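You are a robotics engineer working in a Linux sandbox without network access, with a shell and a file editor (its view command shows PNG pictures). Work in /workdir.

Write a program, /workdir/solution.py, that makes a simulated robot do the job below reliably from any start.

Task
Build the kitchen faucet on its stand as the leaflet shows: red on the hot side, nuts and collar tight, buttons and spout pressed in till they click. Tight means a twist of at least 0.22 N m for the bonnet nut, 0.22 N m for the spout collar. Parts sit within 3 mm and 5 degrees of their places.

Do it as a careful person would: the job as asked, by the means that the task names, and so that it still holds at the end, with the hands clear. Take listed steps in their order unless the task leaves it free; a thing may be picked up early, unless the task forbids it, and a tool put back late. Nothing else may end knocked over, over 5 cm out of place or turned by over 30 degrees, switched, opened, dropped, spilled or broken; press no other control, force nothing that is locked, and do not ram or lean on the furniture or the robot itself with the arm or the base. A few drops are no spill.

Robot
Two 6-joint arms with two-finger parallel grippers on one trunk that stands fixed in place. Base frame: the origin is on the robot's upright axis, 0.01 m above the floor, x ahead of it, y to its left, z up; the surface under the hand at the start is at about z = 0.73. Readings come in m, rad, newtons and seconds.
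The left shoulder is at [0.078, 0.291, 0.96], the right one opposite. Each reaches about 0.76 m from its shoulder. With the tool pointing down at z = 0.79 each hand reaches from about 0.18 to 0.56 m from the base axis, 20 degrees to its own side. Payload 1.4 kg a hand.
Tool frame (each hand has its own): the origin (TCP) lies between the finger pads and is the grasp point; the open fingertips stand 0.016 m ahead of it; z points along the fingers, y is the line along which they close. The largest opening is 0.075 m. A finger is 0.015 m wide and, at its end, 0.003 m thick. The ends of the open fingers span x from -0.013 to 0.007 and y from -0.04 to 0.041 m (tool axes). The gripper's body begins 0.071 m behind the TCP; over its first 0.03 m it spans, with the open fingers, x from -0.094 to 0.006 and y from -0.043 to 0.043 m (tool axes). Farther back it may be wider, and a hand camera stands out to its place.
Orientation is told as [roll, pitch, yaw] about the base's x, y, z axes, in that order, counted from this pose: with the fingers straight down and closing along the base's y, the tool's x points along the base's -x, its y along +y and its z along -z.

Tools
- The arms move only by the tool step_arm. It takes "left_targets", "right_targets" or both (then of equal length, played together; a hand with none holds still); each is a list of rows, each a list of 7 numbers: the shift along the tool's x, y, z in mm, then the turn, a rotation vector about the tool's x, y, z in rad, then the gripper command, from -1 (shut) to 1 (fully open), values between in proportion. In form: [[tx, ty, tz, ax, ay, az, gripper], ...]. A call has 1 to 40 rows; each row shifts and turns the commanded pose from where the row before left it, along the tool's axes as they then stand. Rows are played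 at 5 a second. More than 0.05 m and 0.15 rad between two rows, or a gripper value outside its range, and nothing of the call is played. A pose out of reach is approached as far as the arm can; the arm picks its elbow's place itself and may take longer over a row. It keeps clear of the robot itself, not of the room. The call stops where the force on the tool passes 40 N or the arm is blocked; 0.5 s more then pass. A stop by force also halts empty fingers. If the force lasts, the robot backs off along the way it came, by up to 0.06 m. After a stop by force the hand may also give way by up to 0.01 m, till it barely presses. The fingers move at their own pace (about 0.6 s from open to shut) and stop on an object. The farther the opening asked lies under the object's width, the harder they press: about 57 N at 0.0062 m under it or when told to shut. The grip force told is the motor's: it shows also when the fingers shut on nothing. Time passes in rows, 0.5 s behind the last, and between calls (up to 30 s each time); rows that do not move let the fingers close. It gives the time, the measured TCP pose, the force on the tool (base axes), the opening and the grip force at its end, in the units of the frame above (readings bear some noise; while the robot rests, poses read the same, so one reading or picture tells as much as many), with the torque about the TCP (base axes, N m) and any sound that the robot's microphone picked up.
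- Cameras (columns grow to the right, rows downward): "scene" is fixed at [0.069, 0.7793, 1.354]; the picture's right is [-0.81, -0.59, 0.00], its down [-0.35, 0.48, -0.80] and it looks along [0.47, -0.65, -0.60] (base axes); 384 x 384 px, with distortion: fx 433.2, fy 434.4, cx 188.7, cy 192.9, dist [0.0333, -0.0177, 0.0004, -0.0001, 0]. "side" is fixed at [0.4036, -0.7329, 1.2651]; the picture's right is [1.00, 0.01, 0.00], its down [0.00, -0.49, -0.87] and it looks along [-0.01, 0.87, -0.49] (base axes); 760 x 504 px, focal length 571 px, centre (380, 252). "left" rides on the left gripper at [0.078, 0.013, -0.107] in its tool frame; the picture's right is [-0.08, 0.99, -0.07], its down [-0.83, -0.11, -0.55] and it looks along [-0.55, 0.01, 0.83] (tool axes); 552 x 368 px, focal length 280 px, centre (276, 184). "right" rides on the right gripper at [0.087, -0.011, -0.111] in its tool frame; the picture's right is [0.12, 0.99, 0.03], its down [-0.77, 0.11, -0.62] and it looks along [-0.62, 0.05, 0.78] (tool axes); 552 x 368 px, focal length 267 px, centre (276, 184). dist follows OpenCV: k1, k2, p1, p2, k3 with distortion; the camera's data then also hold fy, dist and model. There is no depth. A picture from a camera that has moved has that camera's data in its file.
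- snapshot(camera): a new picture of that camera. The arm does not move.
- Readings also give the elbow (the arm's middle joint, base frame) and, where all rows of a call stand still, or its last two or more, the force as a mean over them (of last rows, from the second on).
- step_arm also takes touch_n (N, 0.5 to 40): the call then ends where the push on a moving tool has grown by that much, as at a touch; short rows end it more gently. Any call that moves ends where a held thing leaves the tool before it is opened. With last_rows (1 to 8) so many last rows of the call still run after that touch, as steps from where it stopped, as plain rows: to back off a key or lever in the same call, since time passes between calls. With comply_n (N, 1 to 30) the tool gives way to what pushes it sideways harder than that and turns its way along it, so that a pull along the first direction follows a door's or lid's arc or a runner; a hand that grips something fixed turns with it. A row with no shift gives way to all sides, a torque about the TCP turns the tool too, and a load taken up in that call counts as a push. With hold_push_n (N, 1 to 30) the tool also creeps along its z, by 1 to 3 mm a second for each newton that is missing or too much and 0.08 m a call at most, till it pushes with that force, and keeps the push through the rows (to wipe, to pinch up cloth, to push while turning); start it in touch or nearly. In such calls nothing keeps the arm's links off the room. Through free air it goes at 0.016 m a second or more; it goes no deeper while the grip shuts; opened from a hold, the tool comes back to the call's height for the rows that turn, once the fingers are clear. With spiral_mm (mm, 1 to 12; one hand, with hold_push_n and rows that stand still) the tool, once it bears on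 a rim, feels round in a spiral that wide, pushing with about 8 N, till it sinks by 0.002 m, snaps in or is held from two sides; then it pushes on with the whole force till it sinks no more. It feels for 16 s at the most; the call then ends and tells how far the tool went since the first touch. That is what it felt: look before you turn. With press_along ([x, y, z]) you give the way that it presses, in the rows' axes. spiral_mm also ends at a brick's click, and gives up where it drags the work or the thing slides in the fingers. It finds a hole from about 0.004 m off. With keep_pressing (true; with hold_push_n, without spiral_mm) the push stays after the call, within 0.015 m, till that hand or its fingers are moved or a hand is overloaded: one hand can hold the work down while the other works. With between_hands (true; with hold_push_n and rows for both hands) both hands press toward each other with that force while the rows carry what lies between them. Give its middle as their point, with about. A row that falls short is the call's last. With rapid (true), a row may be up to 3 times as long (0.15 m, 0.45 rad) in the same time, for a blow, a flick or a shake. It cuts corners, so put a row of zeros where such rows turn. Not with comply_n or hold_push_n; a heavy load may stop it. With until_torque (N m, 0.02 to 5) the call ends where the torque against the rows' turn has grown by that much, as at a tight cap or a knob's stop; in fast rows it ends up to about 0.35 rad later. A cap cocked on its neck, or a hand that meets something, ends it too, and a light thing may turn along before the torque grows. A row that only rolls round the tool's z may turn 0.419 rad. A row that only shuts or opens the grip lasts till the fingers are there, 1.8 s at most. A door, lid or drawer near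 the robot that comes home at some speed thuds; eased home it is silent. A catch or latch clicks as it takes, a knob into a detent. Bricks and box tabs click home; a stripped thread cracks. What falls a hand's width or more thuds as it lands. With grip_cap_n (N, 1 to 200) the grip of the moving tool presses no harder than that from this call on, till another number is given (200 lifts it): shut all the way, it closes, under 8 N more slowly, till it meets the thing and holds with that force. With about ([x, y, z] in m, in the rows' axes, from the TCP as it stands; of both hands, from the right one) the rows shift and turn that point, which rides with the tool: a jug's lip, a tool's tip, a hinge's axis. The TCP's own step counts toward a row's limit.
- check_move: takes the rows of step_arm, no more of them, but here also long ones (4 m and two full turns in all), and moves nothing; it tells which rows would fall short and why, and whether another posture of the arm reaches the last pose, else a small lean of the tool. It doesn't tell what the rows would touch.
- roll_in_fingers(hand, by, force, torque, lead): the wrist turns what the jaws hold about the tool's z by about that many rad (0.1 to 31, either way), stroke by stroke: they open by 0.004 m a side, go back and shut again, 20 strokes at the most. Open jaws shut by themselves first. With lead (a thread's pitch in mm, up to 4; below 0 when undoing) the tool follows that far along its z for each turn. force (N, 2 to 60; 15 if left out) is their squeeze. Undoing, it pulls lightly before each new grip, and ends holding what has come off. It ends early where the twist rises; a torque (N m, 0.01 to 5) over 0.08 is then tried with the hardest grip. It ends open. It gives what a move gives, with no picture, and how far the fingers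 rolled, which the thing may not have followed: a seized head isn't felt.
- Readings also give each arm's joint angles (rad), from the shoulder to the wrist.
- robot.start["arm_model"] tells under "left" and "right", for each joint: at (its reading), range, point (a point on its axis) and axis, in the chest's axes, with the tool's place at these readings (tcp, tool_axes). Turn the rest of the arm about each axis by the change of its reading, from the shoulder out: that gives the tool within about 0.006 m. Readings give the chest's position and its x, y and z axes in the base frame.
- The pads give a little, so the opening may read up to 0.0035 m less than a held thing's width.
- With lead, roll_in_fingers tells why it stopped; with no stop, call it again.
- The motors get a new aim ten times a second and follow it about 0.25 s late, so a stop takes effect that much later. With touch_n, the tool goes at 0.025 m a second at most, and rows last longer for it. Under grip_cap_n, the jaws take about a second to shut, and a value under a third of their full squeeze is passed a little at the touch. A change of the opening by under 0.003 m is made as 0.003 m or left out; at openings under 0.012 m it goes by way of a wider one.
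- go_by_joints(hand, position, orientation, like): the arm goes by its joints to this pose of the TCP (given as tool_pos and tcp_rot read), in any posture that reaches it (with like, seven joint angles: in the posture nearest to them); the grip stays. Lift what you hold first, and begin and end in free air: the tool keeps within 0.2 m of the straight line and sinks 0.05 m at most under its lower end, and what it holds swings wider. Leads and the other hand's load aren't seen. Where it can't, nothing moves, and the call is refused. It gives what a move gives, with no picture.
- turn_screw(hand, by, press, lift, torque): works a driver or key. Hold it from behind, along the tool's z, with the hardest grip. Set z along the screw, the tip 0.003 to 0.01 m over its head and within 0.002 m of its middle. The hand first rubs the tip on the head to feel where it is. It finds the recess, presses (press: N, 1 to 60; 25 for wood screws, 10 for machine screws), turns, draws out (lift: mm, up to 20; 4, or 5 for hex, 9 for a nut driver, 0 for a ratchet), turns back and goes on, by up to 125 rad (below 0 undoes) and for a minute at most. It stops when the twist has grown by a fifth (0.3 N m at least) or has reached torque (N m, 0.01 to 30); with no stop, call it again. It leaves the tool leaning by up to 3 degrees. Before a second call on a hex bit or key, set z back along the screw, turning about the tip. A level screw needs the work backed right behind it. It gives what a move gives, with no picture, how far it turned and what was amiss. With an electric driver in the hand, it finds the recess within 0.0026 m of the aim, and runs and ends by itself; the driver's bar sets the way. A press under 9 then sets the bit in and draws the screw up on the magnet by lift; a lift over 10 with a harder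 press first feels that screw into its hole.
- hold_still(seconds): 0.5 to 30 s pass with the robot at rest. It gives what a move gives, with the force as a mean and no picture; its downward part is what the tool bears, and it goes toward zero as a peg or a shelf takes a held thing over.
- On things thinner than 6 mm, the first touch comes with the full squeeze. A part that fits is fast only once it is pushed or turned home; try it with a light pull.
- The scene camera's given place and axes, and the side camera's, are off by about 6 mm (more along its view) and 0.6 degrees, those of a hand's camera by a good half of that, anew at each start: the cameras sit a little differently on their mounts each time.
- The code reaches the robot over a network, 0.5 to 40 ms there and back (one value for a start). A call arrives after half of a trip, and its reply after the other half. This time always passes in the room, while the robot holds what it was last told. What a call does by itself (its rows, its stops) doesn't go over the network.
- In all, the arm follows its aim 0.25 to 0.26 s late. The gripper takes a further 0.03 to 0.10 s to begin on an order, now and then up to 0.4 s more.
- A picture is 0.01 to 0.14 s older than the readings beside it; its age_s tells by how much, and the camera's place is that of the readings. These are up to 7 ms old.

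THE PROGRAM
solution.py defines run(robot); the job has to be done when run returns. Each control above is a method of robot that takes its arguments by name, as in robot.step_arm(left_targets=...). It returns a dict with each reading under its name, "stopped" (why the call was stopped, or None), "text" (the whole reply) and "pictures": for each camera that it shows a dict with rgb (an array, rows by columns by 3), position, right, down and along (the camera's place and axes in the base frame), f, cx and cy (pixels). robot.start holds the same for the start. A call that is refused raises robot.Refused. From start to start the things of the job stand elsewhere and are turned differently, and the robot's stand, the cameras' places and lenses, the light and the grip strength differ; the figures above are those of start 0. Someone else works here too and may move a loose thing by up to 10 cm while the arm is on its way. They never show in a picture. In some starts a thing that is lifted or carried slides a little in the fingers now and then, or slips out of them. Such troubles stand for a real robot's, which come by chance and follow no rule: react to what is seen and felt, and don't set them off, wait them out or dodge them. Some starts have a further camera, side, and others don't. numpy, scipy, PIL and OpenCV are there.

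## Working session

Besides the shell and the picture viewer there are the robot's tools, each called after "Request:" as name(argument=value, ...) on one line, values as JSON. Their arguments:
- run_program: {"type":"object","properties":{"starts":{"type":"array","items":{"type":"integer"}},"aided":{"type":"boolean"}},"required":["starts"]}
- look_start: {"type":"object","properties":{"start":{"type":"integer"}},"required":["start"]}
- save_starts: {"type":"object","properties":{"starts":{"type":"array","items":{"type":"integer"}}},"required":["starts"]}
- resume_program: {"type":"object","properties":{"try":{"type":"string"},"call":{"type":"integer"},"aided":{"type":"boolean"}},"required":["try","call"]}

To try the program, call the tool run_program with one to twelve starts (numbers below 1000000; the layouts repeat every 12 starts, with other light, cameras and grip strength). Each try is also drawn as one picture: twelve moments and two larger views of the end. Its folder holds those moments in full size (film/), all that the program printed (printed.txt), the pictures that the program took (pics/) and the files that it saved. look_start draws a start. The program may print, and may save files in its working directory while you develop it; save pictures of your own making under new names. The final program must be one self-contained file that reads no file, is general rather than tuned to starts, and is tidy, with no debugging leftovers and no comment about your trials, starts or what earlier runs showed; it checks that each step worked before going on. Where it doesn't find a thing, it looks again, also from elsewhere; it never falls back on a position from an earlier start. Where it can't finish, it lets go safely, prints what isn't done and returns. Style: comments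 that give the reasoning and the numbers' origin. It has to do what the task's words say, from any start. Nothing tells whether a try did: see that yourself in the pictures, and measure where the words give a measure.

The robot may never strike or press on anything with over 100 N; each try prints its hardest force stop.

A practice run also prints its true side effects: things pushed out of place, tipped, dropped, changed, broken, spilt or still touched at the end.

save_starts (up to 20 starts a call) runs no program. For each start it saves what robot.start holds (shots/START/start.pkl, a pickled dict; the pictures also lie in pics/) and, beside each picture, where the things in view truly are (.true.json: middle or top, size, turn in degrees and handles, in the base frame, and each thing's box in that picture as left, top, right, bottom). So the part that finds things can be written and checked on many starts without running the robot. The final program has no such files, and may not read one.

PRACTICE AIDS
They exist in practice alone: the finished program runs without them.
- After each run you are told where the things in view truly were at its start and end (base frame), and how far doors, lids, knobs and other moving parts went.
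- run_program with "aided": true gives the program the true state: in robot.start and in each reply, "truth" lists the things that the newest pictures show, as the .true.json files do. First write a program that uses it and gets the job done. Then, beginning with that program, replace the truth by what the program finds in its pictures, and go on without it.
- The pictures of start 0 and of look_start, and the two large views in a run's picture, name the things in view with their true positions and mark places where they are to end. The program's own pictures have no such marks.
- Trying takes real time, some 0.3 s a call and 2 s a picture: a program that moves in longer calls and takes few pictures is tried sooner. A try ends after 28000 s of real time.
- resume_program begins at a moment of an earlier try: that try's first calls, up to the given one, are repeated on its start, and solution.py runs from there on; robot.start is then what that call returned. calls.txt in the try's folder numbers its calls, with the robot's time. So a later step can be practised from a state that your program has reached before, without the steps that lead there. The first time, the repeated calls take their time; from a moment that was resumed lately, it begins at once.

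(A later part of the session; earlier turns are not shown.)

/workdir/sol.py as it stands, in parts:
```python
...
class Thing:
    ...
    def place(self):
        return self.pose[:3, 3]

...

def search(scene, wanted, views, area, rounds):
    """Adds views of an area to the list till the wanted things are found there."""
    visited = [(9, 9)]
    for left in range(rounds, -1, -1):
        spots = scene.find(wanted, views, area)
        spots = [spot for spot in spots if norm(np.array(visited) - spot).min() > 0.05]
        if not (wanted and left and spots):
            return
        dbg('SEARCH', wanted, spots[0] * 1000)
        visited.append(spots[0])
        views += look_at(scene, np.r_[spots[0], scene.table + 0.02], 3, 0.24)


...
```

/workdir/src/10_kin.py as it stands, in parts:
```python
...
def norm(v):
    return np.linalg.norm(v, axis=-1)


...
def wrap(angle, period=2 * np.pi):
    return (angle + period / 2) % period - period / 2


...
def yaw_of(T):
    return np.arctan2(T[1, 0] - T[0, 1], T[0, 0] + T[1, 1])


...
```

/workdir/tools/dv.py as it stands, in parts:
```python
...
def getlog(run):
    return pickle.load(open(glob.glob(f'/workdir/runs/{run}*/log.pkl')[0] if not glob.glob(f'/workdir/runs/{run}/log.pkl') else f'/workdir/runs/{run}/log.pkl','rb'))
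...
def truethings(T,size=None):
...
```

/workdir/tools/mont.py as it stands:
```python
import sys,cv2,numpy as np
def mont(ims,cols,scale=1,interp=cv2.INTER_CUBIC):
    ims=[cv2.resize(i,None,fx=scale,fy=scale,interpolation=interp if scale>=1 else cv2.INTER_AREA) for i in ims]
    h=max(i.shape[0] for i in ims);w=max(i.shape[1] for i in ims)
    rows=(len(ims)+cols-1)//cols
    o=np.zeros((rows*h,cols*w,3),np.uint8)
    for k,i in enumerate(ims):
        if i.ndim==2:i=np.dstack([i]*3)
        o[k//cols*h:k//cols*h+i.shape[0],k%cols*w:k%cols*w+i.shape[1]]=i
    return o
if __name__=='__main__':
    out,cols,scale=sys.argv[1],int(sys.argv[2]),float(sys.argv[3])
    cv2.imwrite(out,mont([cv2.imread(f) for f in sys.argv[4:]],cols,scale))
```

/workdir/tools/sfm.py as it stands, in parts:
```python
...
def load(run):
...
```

```bash
cd /workdir && cat src/85_fitting.py src/90_job.py dev/m3.py dev/m6.py dev/rec.py tools/build.sh tools/resume.sh tools/d.sh
```

```text
# ---------------------------------------------------------------------------------------------
# Fitting a part to the stand
# ---------------------------------------------------------------------------------------------

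# Heights of a part's underside (mm over the table), found by touch: when it is home, when it
# clears all that is built, and at each edge on which it can come to rest between the two.
HEIGHTS = {"plate": (SLAB, RIM, [RIM]), "cartridge": (48, RIM, [RIM]),
           "nut": (59, 109, [88, 73.5]), "collar": (54, RIM, [RIM]), "bell": (54, 109, [77, 58]),
           "lever": (87.7, 109, [109, 101]), "button": (103.5, 109, [109]),
           "spout": (53, 80, [80, RIM])}
PUSHED = ("cartridge", "button", "spout")
THREAD = 5  # mm that a nut or collar stands above its seat before it is turned


class Seat:
    """A part's place on the stand: on the side +1 or -1 of its middle (0)."""

    def __init__(self, scene, kind, colour, side):
        self.scene, self.kind, self.colour = scene, kind, colour
        home, clear, edges = HEIGHTS[kind]
        self.clear, self.edges = clear - home, np.array(edges) - home
        self.on_stand = pose(np.array([0, side * PITCH, home]) * MM * scene.size,
                             UP * side * np.pi / 2 * (kind == "lever"))  # levers point outward
        self.pose = scene.stand.pose @ self.on_stand
        self.rise = (self.clear + 13) * MM


class Fitting:
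    """Brings a held part to its seat, by sight (one picture shows both) and then by feel.

    Heights are in mm above the seat."""

    def __init__(self, seat, arm, grip):
        self.seat, self.arm, self.grip = seat, arm, grip
        self.built = seat.scene.stand
        self.part, self.stand = arm.load, self.built.at(self.built.pose)
        self.mm = MM * self.part.size
        self.farther, self.doubt = 1.0, 1.2  # mm that the part is farther off than it looks

    def goal(self, height):
        """The part's pose at a height, in the nearest of its equal turns."""
        T = self.stand.pose @ self.seat.on_stand @ pose(UP * height * self.mm)
        turn, period = yaw_of(inv(T) @ self.part.pose), PERIODS.get(self.part.kind)
        return T @ spin(2, turn - wrap(turn, period) if period else turn)

    @property
    def height(self):
        return (inv(self.goal(0)) @ self.part.pose)[2, 3] / self.mm

    def sight_stand(self, view):
        """The readings place the stand only to some millimetres, and differently by posture."""
        anew = self.built.at(self.built.pose)
        fit(anew, [view], spread(3, 2.5, 0.6, 0.4), [self.part])
        merit, self.stand = max([(fit(stand, [view], spread(1.3, 1, 0.4, 0.3), [self.part]), stand)
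                                 for stand in (self.stand, anew)], key=FIRST)
        return merit

    def look(self):
        view = self.arm.look()
        merit = sight_held(self.arm, view, [self.stand])
        stand_merit = self.sight_stand(view)
        note(view, self.part, self.stand)
        self.sight = unit(self.part.place - view.eye)
        self.part.pose = moved(self.part.pose, self.sight * self.farther * MM)
        self.hold = inv(view.tool) @ self.part.pose
        dbg(f'  look {merit:.2f} {stand_merit:.2f} h {self.height:.1f}', gap(self.part.pose, self.goal(self.height))[:2] * 1000, (gap(self.part.pose, self.goal(self.height))[3:] * 1000).astype(int))

    def move(self, height, pace=0.5):
        self.arm.follow(self.arm.line(self.goal(height) @ inv(self.hold)), pace=pace)
        self.look()

    def arc(self):
        """The part's shift and turn as the shoulder alone lifts it, and the shoulder's turn,
        per metre of height. One joint moves much more truly than six."""
        way = jacobian(self.arm.base, self.arm.q, self.part.place)[:, 1]
        return way / way[2], np.eye(6)[1] / way[2]

    def aim(self, edge):
        """Holds the part where the shoulder alone will lower it past an edge."""
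        play = 0.9 if self.part.kind in ("nut", "bell", "lever") else 0.55
        for _ in range(10):
            arc = self.arc()[0]
            miss = gap(self.part.pose, self.goal(edge)) + arc * 5 * MM
            allowed = gauge(play, 3, 1.2, 0.3 if self.part.kind == "plate" else 1.5) \
                @ (np.eye(6) - np.outer(arc * [1, 1, 0, 1, 1, 1], np.eye(6)[2]))
            if within(allowed, miss):
                return
            if within(gauge(7, 7, 3, 3), miss):
                steer(self.arm, self.part.place, miss, allowed)
                self.look()
            else:
                self.move(edge + 7)

    def dip(self, height):
        """Lowers the part toward a height with the shoulder alone."""
        arm, turn = self.arm, self.arc()[1] * (height - self.height) * self.mm
        rest = arm.rest(arm.motors)
        arm.play([rest + t * turn + lead * np.sign(turn) for t in np.linspace(0.2, 1, 5)
                  for lead in (BREAKAWAY, FRICTION / 2)])
        self.look()

    def touched(self, edge):
        """The part rests on an edge, so its height is known, and with that the one thing that
        a picture tells badly: how far off it is."""
        slope = self.doubt * self.sight[2]
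        farther = self.doubt * slope / (slope ** 2 + 1) * np.clip(edge - self.height, -2, 2)
        self.farther, self.doubt = self.farther + farther, self.doubt / np.hypot(slope, 1)
        self.part.pose = moved(self.part.pose, self.sight * farther * MM)
        self.hold = inv(self.arm.tool) @ self.part.pose

    def feel(self, force=2.5, strokes=16):
        """Slides the part to and fro under a light push, mostly along the line of sight; True
        once it sinks. The wrist does it in single pulses, whose lead follows from how far the
        last ones got."""
        arm, kind, middle = self.arm, self.part.kind, self.goal(self.height)
        along, start, q = unit(self.sight * [1, 1, 0]), arm.motors, arm.q
        down = arm.effort(q, -UP * force, self.part.place)
        down[1] = FRICTION[1] + max(down[1], -4 * MM * self.arc()[1][1])
        twist = 0.06 * (kind in ("cartridge", "lever"))  # these are keyed
        J = jacobian(arm.base, q, self.part.place)[[0, 1, 5]] * [0, 0, 0, 1, 1, 1]
        J[2] *= kind in PERIODS
        leads = np.full((2, 6), 0.025 + 0.012 * force) * [1, 1, 1, 1, 1, 0.4]
        for k in range(strokes):
            spoke = 1.8 * along * np.cos(2.75 * k) + 0.9 * np.cross(UP, along) * np.sin(2.75 * k)
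            goal = moved(middle, np.r_[spoke * (1 + k / 25) * MM, UP * twist * np.sin(1.1 * k)])
            miss = gap(forward(arm.base, q + arm.motors - start) @ self.hold, goal)
            dbg('   feel', (miss - gap(middle, goal))[[0, 1, 2, 5]] * 1000, (leads[:, 3:].ravel() * 1000).astype(int))
            if miss[2] > 2.5 * MM:
                break
            change, before = np.linalg.pinv(J) @ miss[[0, 1, 5]], arm.motors
            used = np.array([change < -0.0015, change > 0.0015])
            rest = arm.rest(np.r_[start[:3], before[3:]]) + down
            arm.play([rest + 2 * change + np.diff(leads * used, axis=0)[0], rest + change])
            lack = (change - arm.motors + before) * np.sign(change)
            leads = np.clip(leads + used * np.clip(1.5 * lack, -0.015, 0.015), 0.015, 0.13)
        self.look()
        return miss[2] > 1.5 * MM

    def press(self, force):
        arm = self.arm
        rest, lead = arm.rest(arm.motors), arm.effort(arm.q, -UP * force, self.part.place)
        arm.play([rest + lead * t for t in np.linspace(0, 1, 9)[1:]])
        arm.relax()
        self.look()
        dbg('PRESS', force, round(self.height, 1), truth(self.part))

    def pass_edge(self, edge):
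        """True if the part gets past an edge. A push fit goes no farther by itself, so there
        only a push tells."""
        past = edge - min(3, 0.55 * edge)
        if self.height > edge + 9:
            self.move(edge + 3)
        for felt in range(3):
            if self.height > past:
                self.dip(edge - 7)
                dbg('DIP', edge, round(self.height - edge, 1), round(self.farther, 1), truth(self.part))
            if self.height > past and self.part.kind in PUSHED and edge == self.seat.edges[-1]:
                self.press(24)
            if self.height < past or felt == 2:
                break
            if not felt:
                self.touched(edge)
            sunk = self.feel()
            dbg('FELT', edge, round(self.height - edge, 1), round(self.farther, 1), truth(self.part))
            if not sunk:
                break
        return self.height < past

    def enter(self):
        """Gets the part past the edges on which it may come to rest."""
        seat = self.seat
        self.look()
        if seat.clear > seat.edges[0]:
            settle(self.arm, self.goal(seat.clear + 8) @ inv(self.hold), gauge(2, 6, 1.5, 3), 3)
        for _ in range(4):
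            self.aim(seat.edges[0])
            if all(self.pass_edge(edge) for edge in seat.edges):
                return
            self.move(seat.edges[0] + 8)
        raise Trouble(f"the {self.part} does not go on")

    def home(self):
        """Takes the part the rest of the way down, or as far as its thread."""
        pushed, end = self.part.kind in PUSHED, THREAD * (self.part.kind in THREADED)
        if not pushed and self.height > end + 6:
            self.move(end - 2, pace=0.3)
        for force in (30, 38, 38, 38) if pushed else (8, 12, 18, 24):
            self.press(force)
            if self.height < end + 2.2:
                return
            self.feel(6, 6)
        raise Trouble(f"the {self.part} sticks {self.height - end:.0f} mm short of its seat")

    def sight_fitted(self, height):
        """Looks at the part on its seat's axis, where its height is all that is open."""
        view = self.arm.look()
        self.part.pose = self.goal(height)
        self.sight_stand(view)
        heights = np.arange(-2, 9)
        wholes = [self.stand.carrying(self.part.at(self.goal(height))) for height in heights]
        best = np.argmax([fit(whole, [view], spread(0.7, 0.7, 0.2, 0.2)) for whole in wholes])
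        self.stand.pose = wholes[best].pose
        self.part.pose = self.goal(heights[best])
        merit = merit_of([Sighting(self.part, view, [self.stand])], 1.5)
        note(view, self.part, self.stand); dbg(f'  fitted {merit:.2f} h {self.height:.0f}', truth(self.part))
        return merit

    def stroke(self):
        """Takes the part anew and turns it clockwise as far as the wrist goes. True if it
        resists: turning on would roll the fingers off it."""
        arm = self.arm
        arm.relax()
        arm.set_grip(self.grip.width + 0.012)
        turns = spin(2, np.arange(-31, 32) * 0.1 + arm.q[0])

        def tools():
            axis = self.goal(np.clip(self.height, 0, THREAD))
            return axis @ spin(2, -yaw_of(axis)) @ turns @ self.grip.tool

        q = inverse(arm.base, tools())
        runs = ndimage.label(arm.slack(q) > 0.15)[0]
        now = np.nanargmin(np.where(runs, norm(q - arm.q), np.nan))
        end, begin = np.flatnonzero(runs == runs[now])[[0, -1]]
        arm.follow(q[now:begin + 1])
        self.sight_fitted(self.height)
        settle(arm, tools()[begin], gauge(1.5, 2, 1.5, 5), 4)
        arm.set_grip(0, grip_cap_n=30)  # enough for the stop to feel 0.2 N m before it slips
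        try:
            arm.follow(inverse(arm.base, tools()[end:begin + 1][::-1]), until_torque=0.17,
                       lead=arm.effort(arm.q, -UP * 3) * [1, 1, 1, 0, 0, 0])
        except Trouble:
            dbg('STOP', arm.width, gap(self.part.pose, arm.tool @ inv(self.grip.tool))[:3] * 1000)
            return True
        return False

    def bears_torque(self):
        """Twists the part with 0.6 N m, of which the wrist's friction takes 0.15 at most."""
        arm = self.arm
        off = gap(self.part.pose, arm.tool @ inv(self.grip.tool))
        if norm(off[:2]) > 4.5 * MM or abs(arm.width - self.grip.width) > 4 * MM:
            return False
        arm.set_grip(0, grip_cap_n=200)
        start, lead = arm.motors, arm.effort(arm.q, np.r_[0, 0, 0, -UP * 0.6])
        arm.play([start + lead * t for t in (0.2, 0.4, 0.6, 0.8, 1, 1, 1, 1)])
        dbg('TORQUE', (arm.motors - start) * 1000, lead[5] * 1000)
        return abs(arm.motors[5] - start[5]) < 0.25 * abs(lead[5])

    def tighten(self):
        """The thread has three turns; a stroke makes about half of one."""
        self.arm.load = None
        for _ in range(16):
            if self.stroke() and (self.bears_torque() or self.bears_torque()):
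                return
        raise Trouble(f"the {self.part} does not get tight")


# ---------------------------------------------------------------------------------------------
# The job
# ---------------------------------------------------------------------------------------------

# The leaflet's steps as (kind, colour, side), with +1 for the hot side.
STEPS = [("plate", None, 0), ("cartridge", "red", 1), ("cartridge", "blue", -1),
         ("nut", None, 1), ("nut", None, -1), ("collar", None, 0),
         ("bell", None, 1), ("bell", None, -1), ("lever", None, 1), ("lever", None, -1),
         ("button", "red", 1), ("button", "blue", -1), ("spout", None, 0)]


def survey(arms):
    """Calibrates the arms and finds all things, the large ones first, which make the
    calibration good enough for the small ones."""
    scene = Scene(arms, sweep(arms))
    large = [(kind, None) for kind in ("plate", "strip", "block")]
    for wanted, rounds in (([("stand", None)], 6), (large, 1), ([s[:2] for s in STEPS[1:]], 7)):
        scene.find_tall_things()
        search(scene, wanted, scene.views, TABLE_AREA, rounds)
        if not scene.things:
            raise Trouble("the stand is not to be seen")
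        scene.adjust(seek=() if scene.stand else (4, 2))
        scene.stand = scene.things[0]
    scene.find_tall_things()
    scene.find_bare_spots()
    return scene
STEPS=(('plate',None,0),('cartridge','red',1),('cartridge','blue',-1),('nut',None,1),('nut',None,-1),('collar',None,0),('bell',None,1),('bell',None,-1),('lever',None,1),('lever',None,-1),('button','red',1),('spout',None,0),('button','blue',-1))
def main(robot):
    if 'BLOB' in globals(): S,more=restore(robot,BLOB)
    else: S,more=survey(robot),dict(n=0)
    for n,(kind,colour,y) in list(enumerate(STEPS))[more['n']:]:
        keep(S,n=n);seat=Seat(S,kind,colour,y)
        c,arm,grip,part=min([(*plan_carry(S,t,t.pose,seat.pose,seat.rise),t) for t in S.things if (t.kind,t.colour)==(kind,colour)],key=lambda e:e[0]);dbg('PART',part,round(c,1),arm.side,round(np.degrees(grip.tilt)))
        carry(S,arm,part,grip,seat.pose,seat.rise)
        F=Fitting(seat,arm,grip);F.enter()
        try:F.home()
        except Trouble as t:dbg(t)
        if kind in THREADED:F.tighten()
        let_go(arm);F.sight_fitted(0);S.stand.shape=S.stand.carrying(part.at(seat.pose)).shape
def main(robot):
    S=survey([Arm(robot,'left'),Arm(robot,'right')]);h=S.hot_side();keep(S,n=0,hot=h);dbg('SURVEY',len(S.things),h,round(S.size,3),len(S.tall_things))
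    t,w=Plan(S.views,*TABLE_AREA,S.things,cell=4*MM).mean(S.table,lambda t:t);np.savez('wood',wood=S.wood,t=t*((w+.05)/(w+1e-6))[...,None],w=w)

# ---- development only
import pickle, time, traceback, base64, zlib
np.set_printoptions(precision=1,suppress=True,linewidth=200)
LOG=[];_T0=time.time();_F=[];STATES={}
def dbg(*a):
    if not _F: _F.append(open('dbg.txt','w'))
    print(' '.join(' '.join(map(str,(len(LOG)-1,)+a)).split()).replace('[ ','['),file=_F[0],flush=True)
def note(view,*things):
    LOG[view.call][3].setdefault('things',[]).extend((t.kind,t.pose.copy(),t.size,t.colour,list(getattr(t.shape,'added',[]))) for t in things)
class Rec:
    def __init__(s,r): s._r=r;s.start=r.start;s.Refused=r.Refused;s._add('start',{},r.start)
    def _add(s,n,kw,r):
        d=dict(r);d['pictures']={c:{**p,'rgb':cv2.imencode('.png',p['rgb'])[1].tobytes()} for c,p in r.get('pictures',{}).items()}
        LOG.append([n,kw,d,{}])
        ex=[l for l in r['text'].split('\n') if not l.startswith(('time','left_','right_','chest','left joints','right joints','taken','stops so far'))]
        if ex: dbg('   >>',n,ex)
    def __getattr__(s,n):
        def f(**kw):
            r=getattr(s._r,n)(**kw);s._add(n,kw,r);return r
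        return f
_look=Arm.look;_play=Arm.play
def _look2(self,*a,**k):
    v=_look(self,*a,**k);LOG[-1][3].update(side=self.side,q=v.q.copy(),errors=self.errors.copy(),mount=self.mount.copy(),width=v.width,aim=self.aim.copy(),motors=self.motors.copy(),pose=v.pose.copy());v.call=len(LOG)-1;return v
def _play2(self,aims,**k):
    m=self.motors.copy()
    try: _play(self,aims,**k)
    finally: LOG[-1][3].update(side=self.side,before=m,aims=np.array(aims),after=self.motors.copy(),load=self.load and self.load.kind,by=traceback.extract_stack()[-2].name)
Arm.look=_look2;Arm.play=_play2
def truth(part):
    "truth of the same kind nearest to the part: xy mm, foot over table, yaw, tilt"
    table=min(t['foot_top_z'][0] for e in LOG for t in e[2].get('truth') or [{'foot_top_z':[9]}])
    for e in LOG[::-1]:
        if e[0]=='snapshot':
            c=[t for t in e[2].get('truth') or [] if t['name'].endswith(part.kind)]
            if not c:return None
            t=min(c,key=lambda t:norm(t['centre']-part.place));return 'T',round(t['centre'][0]*1000),round(t['centre'][1]*1000),round((t['foot_top_z'][0]-table)*1000),t['yaw'],t['tilt']
def keep(scene,**more):
    "state for a resumed try"
    tt=lambda t:(t.kind,t.pose,t.size,t.colour,list(getattr(t.shape,'added',[])))
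    STATES[len(LOG)-1]=pickle.dumps(dict(arms=[{**{k:getattr(a,k) for k in('errors','mount','hold','grip','aim')},'load':a.load and tt(a.load)} for a in scene.arms],things=[tt(t) for t in scene.things],robot=[f.points for f in scene.robot],tall=[f.points for f in scene.tall_things],bare=scene.bare[scene.bare[:,2]>.02].astype('f2'),last=scene.last_seen,plain={k:v for k,v in vars(scene).items() if np.isscalar(v)},more=more))
    dbg('STATE',more)
def mkthing(k,P,size,c,added):
    t=Thing(k,P,size,c)
    for kk,T in added:t.shape=t.shape.joined(SHAPES[kk],T)
    return t
_joined=Shape.joined
def _joined2(self,o,T):
    b=_joined(self,o,T);b.added=list(getattr(self,'added',[]))+[([k for k in SHAPES if SHAPES[k] is o][0],T)];return b
Shape.joined=_joined2
def restore(robot,blob):
    d=pickle.loads(blob);arms=[Arm(robot,h) for h in('left','right')]
    for a,s in zip(arms,d['arms']):
        vars(a).update(s);a.load=a.load and mkthing(*a.load)
    S=Scene.__new__(Scene);vars(S).update(d['plain']);S.arms=arms;S.views=[];S.things=[mkthing(*t) for t in d['things']];S.stand=S.things[0];S.robot=[Solid(p) for p in d.get('robot') or d['fixtures']];S.tall_things=[Solid(p) for p in d.get('tall',[])];S.bare=d.get('bare',np.zeros((0,3))).astype(float);S.last_seen=d.get('last',{})
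    return S,d['more']
def run(robot):
    import threading,_thread
    dog=threading.Timer(3600,_thread.interrupt_main);dog.daemon=True;dog.start()
    try: main(Rec(robot))
    except BaseException: dbg(traceback.format_exc());print(traceback.format_exc()[-80:])
    finally: dog.cancel();dbg('real s',round(time.time()-_T0));pickle.dump(LOG,open('log.pkl','wb'));pickle.dump(STATES,open('states.pkl','wb'))
cd /workdir; cat src/*.py > sol.py
if [ -n "$1" ]; then cat sol.py dev/rec.py "$@" > solution.py; else cp sol.py solution.py; fi
python3 -m py_compile solution.py
# tools/resume.sh RUN CALL main.py : builds solution.py with that state embedded
cd /workdir; python3 -c "
import pickle,base64
print('BLOB=base64.b64decode(%r)'%base64.b64encode(pickle.load(open('runs/$1/states.pkl','rb'))[$2]))" > /tmp/blob.py; tools/build.sh $3 /tmp/blob.py
cd /workdir; for r in "$@"; do echo "== $r"; grep -v " feel \| aim \| look \|travel\|loose\|pick miss\| held \| width " runs/$r/dbg.txt | sed "s/Traceback.*\(File.*File.*\)/TB \1/; s/[~^]//g; s/('T', /(/g" | cut -c1-260; done
```

```bash
cd /workdir && sed -i 's/^def search(scene, wanted/def seek_out(scene, wanted/' src/75_move.py && sed -i 's/        search(scene, wanted/        seek_out(scene, wanted/' src/90_job.py && tools/resume.sh 020_start0 375 dev/m3.py && python3 -m pyflakes solution.py 2>&1 | head; grep -n "^def \|^class " sol.py | awk '{print $2}' | sed 's/(.*//' | sort | uniq -d
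```

```text
python3.13: No module named pyflakes
```

Request:
resume_program(try="020_start0", call=557, aided=true)

```text
start 0: the program ran to its end; ended at 1393 s after 176 calls; force stops 0; side effects: fct spout is still touched; picture: runs/026_start0/film.png
truly, at the start (base frame, m): deck plate middle [0.591, 0.14, 0.748], turned -79.0 degrees; hot cartridge middle [0.318, 0.411, 0.761], turned 73.0 degrees; trim bell middle [0.548, -0.078, 0.747], turned -118.0 degrees; faucet lever middle [0.342, 0.079, 0.738], turned 149.0 degrees; cold cartridge middle [0.525, 0.473, 0.761], turned -48.0 degrees; trim bell middle [0.397, -0.263, 0.747], turned 13.0 degrees; faucet lever middle [0.37, -0.053, 0.738], turned 108.0 degrees; bonnet nut middle [0.229, 0.372, 0.739], turned -168.0 degrees; hot button middle [0.532, 0.294, 0.736], turned -15.0 degrees; bonnet nut middle [0.386, 0.131, 0.739], turned -21.0 degrees; cold button middle [0.486, 0.432, 0.736], turned -110.0 degrees; spout collar middle [0.408, 0.36, 0.743], turned -81.0 degrees; gooseneck spout middle [0.637, -0.205, 0.821], turned -173.0 degrees
truly, at the end (base frame, m): deck plate middle [0.475, 0.143, 0.778], turned -82.0 degrees; hot cartridge middle [0.463, 0.242, 0.808], turned 96.0 degrees; trim bell middle [0.464, 0.242, 0.8], turned -96.0 degrees; faucet lever middle [0.492, 0.017, 0.825], turned -82.0 degrees; cold cartridge middle [0.489, 0.042, 0.808], turned -82.0 degrees; trim bell middle [0.488, 0.041, 0.8], turned 59.0 degrees; faucet lever middle [0.46, 0.268, 0.825], turned 97.0 degrees; hot button middle [0.463, 0.242, 0.84], turned -38.0 degrees; bonnet nut middle [0.489, 0.042, 0.798], turned -80.0 degrees; cold button middle [0.486, 0.432, 0.736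], turned -110.0 degrees; spout collar middle [0.476, 0.142, 0.797], turned -143.0 degrees; gooseneck spout middle [0.651, -0.204, 0.82], turned 172.0 degrees
f} mm on the {part}")
<run_path>.Trouble: the fingers shut to 0 mm on the spout
```

```bash
cd /workdir && tools/d.sh 026_start0; tail -12 runs/026_start0/dbg.txt | cut -c1-200
```

```text
== 026_start0
0 STATE {'n': 7}
0 PART bell 3.5 right 30
29 DIP 23 -7.8 1.0 (489, 41, 68, 59.0, 2)
33 DIP 4 -3.5 1.0 (489, 41, 54, 59.0, 1)
36 PRESS 8 0.3 (488, 41, 54, 59.0, 1)
40 fitted 0.62 h -1 (488, 41, 54, 59.0, 0)
40 STATE {'n': 8}
40 PART lever 0.1 left 10
56 DIP 21.299999999999997 -6.8 1.0 (458, 268, 100, 97.0, 2)
58 DIP 13.299999999999997 -7.2 1.0 (459, 268, 92, 97.0, 2)
63 PRESS 8 -0.2 (460, 268, 85, 97.0, 2)
67 fitted 0.52 h -2 (460, 268, 83, 96.0, 4)
67 STATE {'n': 9}
67 PART lever 4.6 left -5
90 DIP 21.299999999999997 -6.5 1.0 (490, 17, 100, -83.0, 1)
92 DIP 13.299999999999997 -10.9 1.0 (491, 17, 87, -83.0, 1)
95 PRESS 8 1.6 (491, 17, 86, -83.0, 1)
99 fitted 0.54 h 2 (492, 17, 83, -82.0, 4)
99 STATE {'n': 10}
99 PART red button 13.5 left 0
132 DIP 5.5 -2.9 1.0 (463, 243, 105, -38.0, 1)
133 >> step_arm ['heard: snap']
135 PRESS 24 0.3 (463, 242, 104, -38.0, 1)
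138 PRESS 30 0.2 (463, 242, 104, -38.0, 1)
142 fitted 0.54 h 0 (463, 242, 104, -38.0, 0)
142 STATE {'n': 11}
142 PART spout 6.2 right 80
176 TB File "solution.py", line 1655, in carry grasp(scene, arm, part, grip)  File "solution.py", line 1647, in grasp raise Trouble(f"the fingers shut to {arm.width / MM:.0f} mm on the {part}") <run_path>.Trouble: the fingers shut to 0 mm on the spout
176 real s 394
145 loose spout 0.70 [3.9 1.4 4.3 -0.9 3.3 -19.7]
157 loose spout 0.41 [4. -0.2 -3. -1. 0.8 -25.5]
157 pick miss [-17.6 2.4 -74.8 -88.4 309.8 18.5]
163 loose spout 0.41 [0.5 0.1 0.8 3.1 -5.5 -36.4]
163 pick miss [-20.1 3.2 -75.9 -95.8 366.1 -30.8]
169 loose spout 0.37 [0.4 -1.5 2.9 1.1 0.4 -62.6]
169 pick miss [-31.9 -0.5 -78.9 -66.9 360.3 -17.2]
175 loose spout 0.45 [1.5 -2.7 -0.7 -2.3 4.5 -59.9]
175 pick miss [-28.6 -1.8 -79.5 -58.2 363.6 -32.7]
176 width 0.0 0.019305713486814095
176 Traceback (most recent call last): File "solution.py", line 2035, in run try: main(Rec(robot)) ~~~~^^^^^^^^^^^^ File "solution.py", line 2045, in main carry(S,arm,part,grip,seat.pose,seat.rise) ~~
176 real s 394
```

View /workdir/runs/026_start0/film.png

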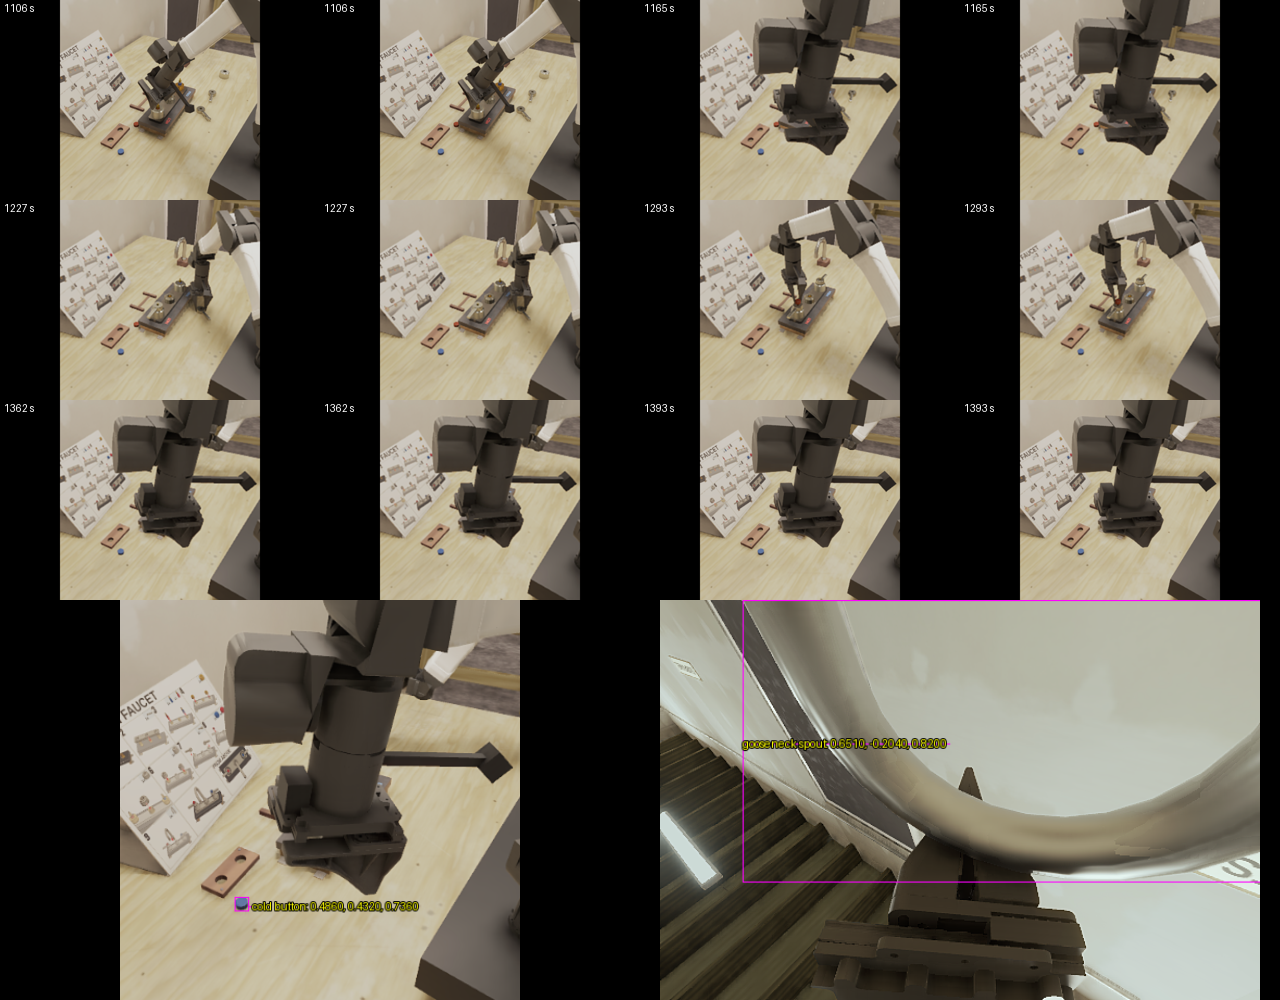

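```bash
cd /workdir; cat tools/dv.py; ls shots | head -30; ls /tmp/*.pkl | tr '\n' ' '; cat > /tmp/a.py <<'E'
from dv import *
L=getlog('026_start0')
for i in (130,132,135,138,142):
    print(i,[(t['name'],t['tilt'],t['foot_top_z']) for t in L[i][2].get('truth') or [] if 'lever' in t['name'] or 'hot button' in t['name']])
print(L[133][2]['text'][-200:],[k for k in L[133][2]])
print([t for t in L[145][2]['truth'] if 'gooseneck' in t['name']])
E
./py /tmp/a.py
```

```text
import sys,pickle,glob;sys.path[:0]=['/workdir','/workdir/tools']
from sol import *
import sol
from mont import mont
np.set_printoptions(precision=1,suppress=True,linewidth=200)
def getlog(run):
    return pickle.load(open(glob.glob(f'/workdir/runs/{run}*/log.pkl')[0] if not glob.glob(f'/workdir/runs/{run}/log.pkl') else f'/workdir/runs/{run}/log.pkl','rb'))
def dec(p): return {**p,'rgb':cv2.imdecode(np.frombuffer(p['rgb'],np.uint8),1)}
def show(ims,cols,scale=1,name='a'): cv2.imwrite(f'/workdir/v/{name}.png',mont([i[...,::-1] if i.ndim==3 else i for i in ims],cols,scale))
sol.dbg=print
class FakeRobot:
    def __init__(s,st): s.start=st
def loadviews(run,raw=True):
    "views with uncalibrated poses (raw) or as the program had them"
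    L=getlog(run);rb=FakeRobot(L[0][2]);arms={h:Arm(rb,h) for h in('left','right')};V=[]
    for i,(n,kw,r,x) in enumerate(L):
        if 'time' in r:
            for a in arms.values(): a.read(r)
        if 'cp' in x:
            T=np.eye(4);T[:3,:3]=x['cR'];T[:3,3]=x['cp'];arms[x['h']].aim=inverse(arms[x['h']].base,T)
        if n=='snapshot' and kw['camera'] in arms:
            a=arms[kw['camera']]
            if 'aim' in x: a.aim=x['aim']
            if not raw: a.offset=x['offset'];a.mount=x['mount']
            v=View(dec(r['pictures'][a.side]),a);v.call=i;v.x=x;v.truth=r.get('truth');V.append(v)
    return L,list(arms.values()),V
def overlay(v,things,half=None,out=300,others=(),centre=None):
    S=[Sighting(t,v,list(others)+list(things)) for t in things]
    P=[s.outline()[1] for s in S]
    c=centre if centre is not None else ((P[0].min(0)+P[0].max(0))/2 if len(P[0]) else v.project(things[0].place))
    if half is None: half=np.ptp(P[0],axis=0).max()/2+8 if len(P[0]) else 50
    k=out/(2*half);M=np.array([[k,0,out/2-k*c[0]],[0,k,out/2-k*c[1]]])
    im=cv2.warpAffine(v.rgb,M,(out,out),flags=cv2.INTER_CUBIC)
    for p,col in zip(P,[(0,255,0),(0,255,255),(255,0,255)]*20):
        for u in p@M[:,:2].T+M[:,2]: cv2.circle(im,tuple((u*16).round().astype(int)),10,col,-1,cv2.LINE_AA,4)
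    return np.ascontiguousarray(im[::-1,::-1])
import warnings;warnings.filterwarnings('ignore',message='.*slice.*')
def ortho(T,z,xr,yr,k,W):
    x,y=np.meshgrid(np.arange(-xr,xr,1/k),np.arange(-yr,yr,1/k),indexing='ij');P=apply(T,np.stack([-x,-y,z+0*x],-1)*MM);a=[];
    for v in W:
        p=v.project(P).astype(np.float32);im=cv2.remap(v.rgb,p,None,1).astype(np.float32);im[cv2.remap(v.free,p,None,0)==0]=np.nan;a.append(im)
    im=np.nan_to_num(np.nanmean(a,0)).astype(np.uint8);im[::10*k,::4]=255;im[::4,::10*k]=255;return im
def groups(pairs,reach=1.2,minn=15):
    "pairs: list of Sighting; per edge group the sideways(out)/up correction in mm"
    sh=pairs[0].thing.shape;gid=np.repeat(np.arange(len(sh.groups)),sh.groups);rows=[]
    for s in pairs:
        if not len(s):continue
        t,v=s.thing,s.view;w,p,n=s.outline();e=sh.edges[s.index]
        d=np.where(e[:,6:]!=0,unit(s.points-e[:,:3]),unit(np.cross(e[:,3:6],UP)))@t.pose[:3,:3].T
        rows.append((s,p,n,gid[s.index],np.c_[((v.project(w+d*MM)-p)*n).sum(1),((v.project(w+t.pose[:3,2]*MM)-p)*n).sum(1)]))
    X=np.zeros((len(sh.groups),2));G=np.concatenate([r[3] for r in rows]);J=np.vstack([r[4] for r in rows])
    for it in range(6):
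        o,m=map(np.concatenate,zip(*[s.peaks(p+n*(j*X[g]).sum(1)[:,None],n,reach if it<3 else .9) for s,p,n,g,j in rows]))
        for g in set(G):
            k=G==g;A=J[k]*m[k,None];X[g]+=np.linalg.solve(A.T@A+np.eye(2)*.3,A.T@(o[k]*m[k]))
    for g in sorted(set(G)):
        e=sh.edges[gid==g];c=e[:,:3].mean(0)/MM;k=G==g
        if k.sum()>=minn: print(f"  {t.kind} g{g} c=({c[0]:.1f},{c[1]:.1f},{c[2]:.1f})",f"sil {e[0,6]/MM:.1f}" if e[0,6] else ('line' if abs(e[0,3:6]@e[len(e)//3,3:6])>.999 else f"r={norm(e[:,:3]/MM-c).mean():.1f}"),f"n={k.sum()} m={m[k].mean():.2f} out {X[g,0]:+.1f} up {X[g,1]:+.1f}")
def truethings(T,size=None):
    "truth list -> Things"
    out=[]
    if size is None: size=[t['size'][0]/.2615 for t in T if 'plate' in t['name']][0]
    for t in T:
        k=t['name'].split()[-1];c=np.array(t['centre']);a=np.radians(t['yaw'])
        if k in('leaflet','carton'):continue
        c[2]=t['foot_top_z'][0]
        if k in('plate','cartridge','spout'):a+=np.pi/2
        P=pose(c,[0,0,a])
        if k=='lever':P=P@pose([-.0255*size,0,0])
        if k=='spout':P=P@pose([.0535*size,0,0])
        out.append(Thing(k,P,size,{'hot':'red','cold':'blue'}.get(t['name'].split()[0])));out[-1].tilt=t['tilt']
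    return out
def mkthing(k,P,size,c,added):
    t=Thing(k,P,size,c)
    for kk,T in added:t.shape=t.shape.joined(SHAPES[kk],T)
    return t
def getview(L,i):
    "the view of call i as the program had it, and the things it noted"
    n,kw,r,x=L[i];a=Arm(FakeRobot(L[0][2]),x['side']);a.errors=x['errors'];a.mount=x['mount'];a.motors=x['motors'];a.aim=x['aim'];a.width=x['width']
    v=View(dec(r['pictures'][a.side]),a);v.call=i;v.truth=r.get('truth');return v,[mkthing(*t) for t in x.get('things',[])]
def full(L,i,k=1.5,marks=True):
    v,T=getview(L,i);im=cv2.resize(v.rgb,None,fx=k,fy=k,interpolation=cv2.INTER_CUBIC)
    for t,col in zip(T if marks else [],[(0,255,0),(0,255,255),(255,0,255)]*9):
        s=Sighting(t,v,T)
        if len(s):
            for u in (s.outline()[1]+.5)*k-.5: cv2.circle(im,tuple((u*16).round().astype(int)),9,col,-1,cv2.LINE_AA,4)
    cv2.putText(im,str(i),(5,20),0,.6,(255,255,0),2);return im
0
1
10
11
12
13
14
15
16
17
18
19
2
20
21
22
23
24
25
27
3
32
34
35
4
44
5
56
6
7
/tmp/T.pkl /tmp/T2.pkl /tmp/cal0.pkl /tmp/cal006_start0.pkl /tmp/cal006_start4.pkl /tmp/cal007.pkl /tmp/parts.pkl /tmp/ref.pkl /tmp/s0.pkl /tmp/s1.pkl /tmp/s10.pkl /tmp/s11.pkl /tmp/s2.pkl /tmp/s3.pkl /tmp/s4.pkl /tmp/s5.pkl /tmp/s6.pkl /tmp/s7.pkl /tmp/s8.pkl /tmp/s9.pkl /tmp/t0.pkl /tmp/t1.pkl /tmp/t10.pkl /tmp/t11.pkl /tmp/t2.pkl /tmp/t3.pkl /tmp/t4.pkl /tmp/t5.pkl /tmp/t6.pkl /tmp/t7.pkl /tmp/t8.pkl /tmp/t9.pkl 130 [('faucet lever', 4, [0.813, 0.836]), ('faucet lever', 4, [0.813, 0.836]), ('hot button', 1, [0.843, 0.854])]
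132 [('faucet lever', 4, [0.813, 0.836]), ('faucet lever', 4, [0.814, 0.836]), ('hot button', 1, [0.835, 0.847])]
135 [('faucet lever', 4, [0.813, 0.836]), ('faucet lever', 1, [0.817, 0.835]), ('hot button', 1, [0.834, 0.845])]
138 [('faucet lever', 4, [0.813, 0.836]), ('faucet lever', 1, [0.817, 0.835]), ('hot button', 1, [0.834, 0.845])]
142 [('faucet lever', 4, [0.813, 0.836]), ('faucet lever', 1, [0.817, 0.834]), ('hot button', 0, [0.834, 0.845])]
2239]
left joints allow a turn about the tool's z of: [1.571, -2.618]
chest position: [-0.0002, -0.0002, 0.96]
chest axes: [[1.0, 0.0, 0.0003], [0.0, 1.0, 0.0002], [-0.0003, -0.0002, 1.0]]
heard: snap ['stopped', 'text', 'time', 'left_tool_pos', 'left_tcp_rot', 'left_wrist_force', 'left_ft_torque', 'left_width', 'left_finger_force', 'left_joint angles', 'left_elbow', 'right_tool_pos', 'right_tcp_rot', 'right_wrist_force', 'right_ft_torque', 'right_width', 'right_finger_force', 'right_joint angles', 'right_elbow', "left joints allow a turn about the tool's z of", 'chest position', 'chest axes', 'heard', 'truth', 'pictures']
[{'name': 'gooseneck spout', 'centre': [0.638, -0.205, 0.821], 'size': [0.028, 0.135, 0.178], 'yaw': -173.0, 'tilt': 1, 'foot_top_z': [0.731, 0.912]}]
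```

```bash
cd /workdir && cat > /tmp/a.py <<'E'
from dv import *
for n in range(12):
    L=getlog(f'008_start{n}');T={}
    for e in L:
        for t in e[2].get('truth') or []: T[(t['name'],round(t['centre'][0],2),round(t['centre'][1],2))]=t
    th=truethings(list(T.values()))
    S=pickle.load(open(f'/tmp/s{n}.pkl','rb'))[0]
    st=[t for t in S.things if t.kind=='stand'][0];sp=[t for t in th if t.kind=='spout'][0]
    o=f'{n} stand {st.place[:2]*1000} yaw {np.degrees(yaw_of(st.pose)):.0f} spout {sp.place[:2]*1000} yaw {np.degrees(yaw_of(sp.pose)):.0f}'
    for a in S.arms:
        d=sp.place[:2]-a.foot[:2];e=st.place[:2]-a.foot[:2]
        o+=f' | {a.side[0]} r {norm(d)*1000:.0f} rel {np.degrees(wrap(yaw_of(sp.pose)-np.arctan2(d[1],d[0]))):.0f} -> r {norm(e)*1000:.0f} rel {np.degrees(wrap(yaw_of(st.pose)-np.arctan2(e[1],e[0]))):.0f}'
    print(o)
a=S.arms[0];print(a.low,a.high,a.foot)
E
./py /tmp/a.py; tools/build.sh dev/m6.py
```

```text
0 stand [483.3 143.8] yaw 7 spout [ 643.5 -258. ] yaw -83 | l r 807 rel -39 -> r 451 rel 28 | r r 585 rel -87 -> r 613 rel -39
1 stand [491.5  69.7] yaw -5 spout [ 566.3 -357.4] yaw -95 | l r 830 rel -43 -> r 489 rel 23 | r r 509 rel -89 -> r 568 rel -45
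2 stand [442.2 184.5] yaw 5 spout [ 598.4 -218.3] yaw -85 | l r 747 rel -41 -> r 399 rel 22 | r r 544 rel -94 -> r 617 rel -47
3 stand [403.9 293.1] yaw 10 spout [590.3 -97.8] yaw -80 | l r 663 rel -43 -> r 344 rel 11 | r r 568 rel -101 -> r 686 rel -50
4 stand [489.5  83.3] yaw -7 spout [ 553.6 -343.2] yaw -97 | l r 811 rel -45 -> r 481 rel 20 | r r 495 rel -92 -> r 576 rel -48
5 stand [449.5 207.4] yaw 8 spout [ 621.3 -193.7] yaw -82 | l r 748 rel -41 -> r 401 rel 22 | r r 571 rel -93 -> r 640 rel -44
6 stand [474.9 188.3] yaw -4 spout [ 569.5 -237. ] yaw -94 | l r 740 rel -47 -> r 430 rel 11 | r r 513 rel -101 -> r 641 rel -54
7 stand [506.5 189.6] yaw -4 spout [ 599.3 -236.3] yaw -94 | l r 761 rel -49 -> r 460 rel 10 | r r 543 rel -101 -> r 662 rel -52
8 stand [307.  476.9] yaw 44 spout [686.8 259.9] yaw -46 | l r 628 rel -42 -> r 304 rel 9 | r r 840 rel -88 -> r 815 rel -28
9 stand [438.5 191.6] yaw 8 spout [ 628.9 -196.9] yaw -81 | l r 755 rel -40 -> r 394 rel 24 | r r 578 rel -91 -> r 621 rel -44
10 stand [488.5  82.9] yaw -13 spout [ 506.5 -348.8] yaw -103 | l r 788 rel -48 -> r 480 rel 14 | r r 449 rel -97 -> r 575 rel -55
11 stand [464.1 258.7] yaw 4 spout [ 613.6 -145.6] yaw -86 | l r 711 rel -47 -> r 406 rel 10 | r r 575 rel -102 -> r 689 rel -50
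[-3.  -1.5 -1.5 -3.1 -1.5 -2.1] [ 2.6  2.1  1.5 -0.   1.5  2.1] [0.1 0.3 1. ]
```

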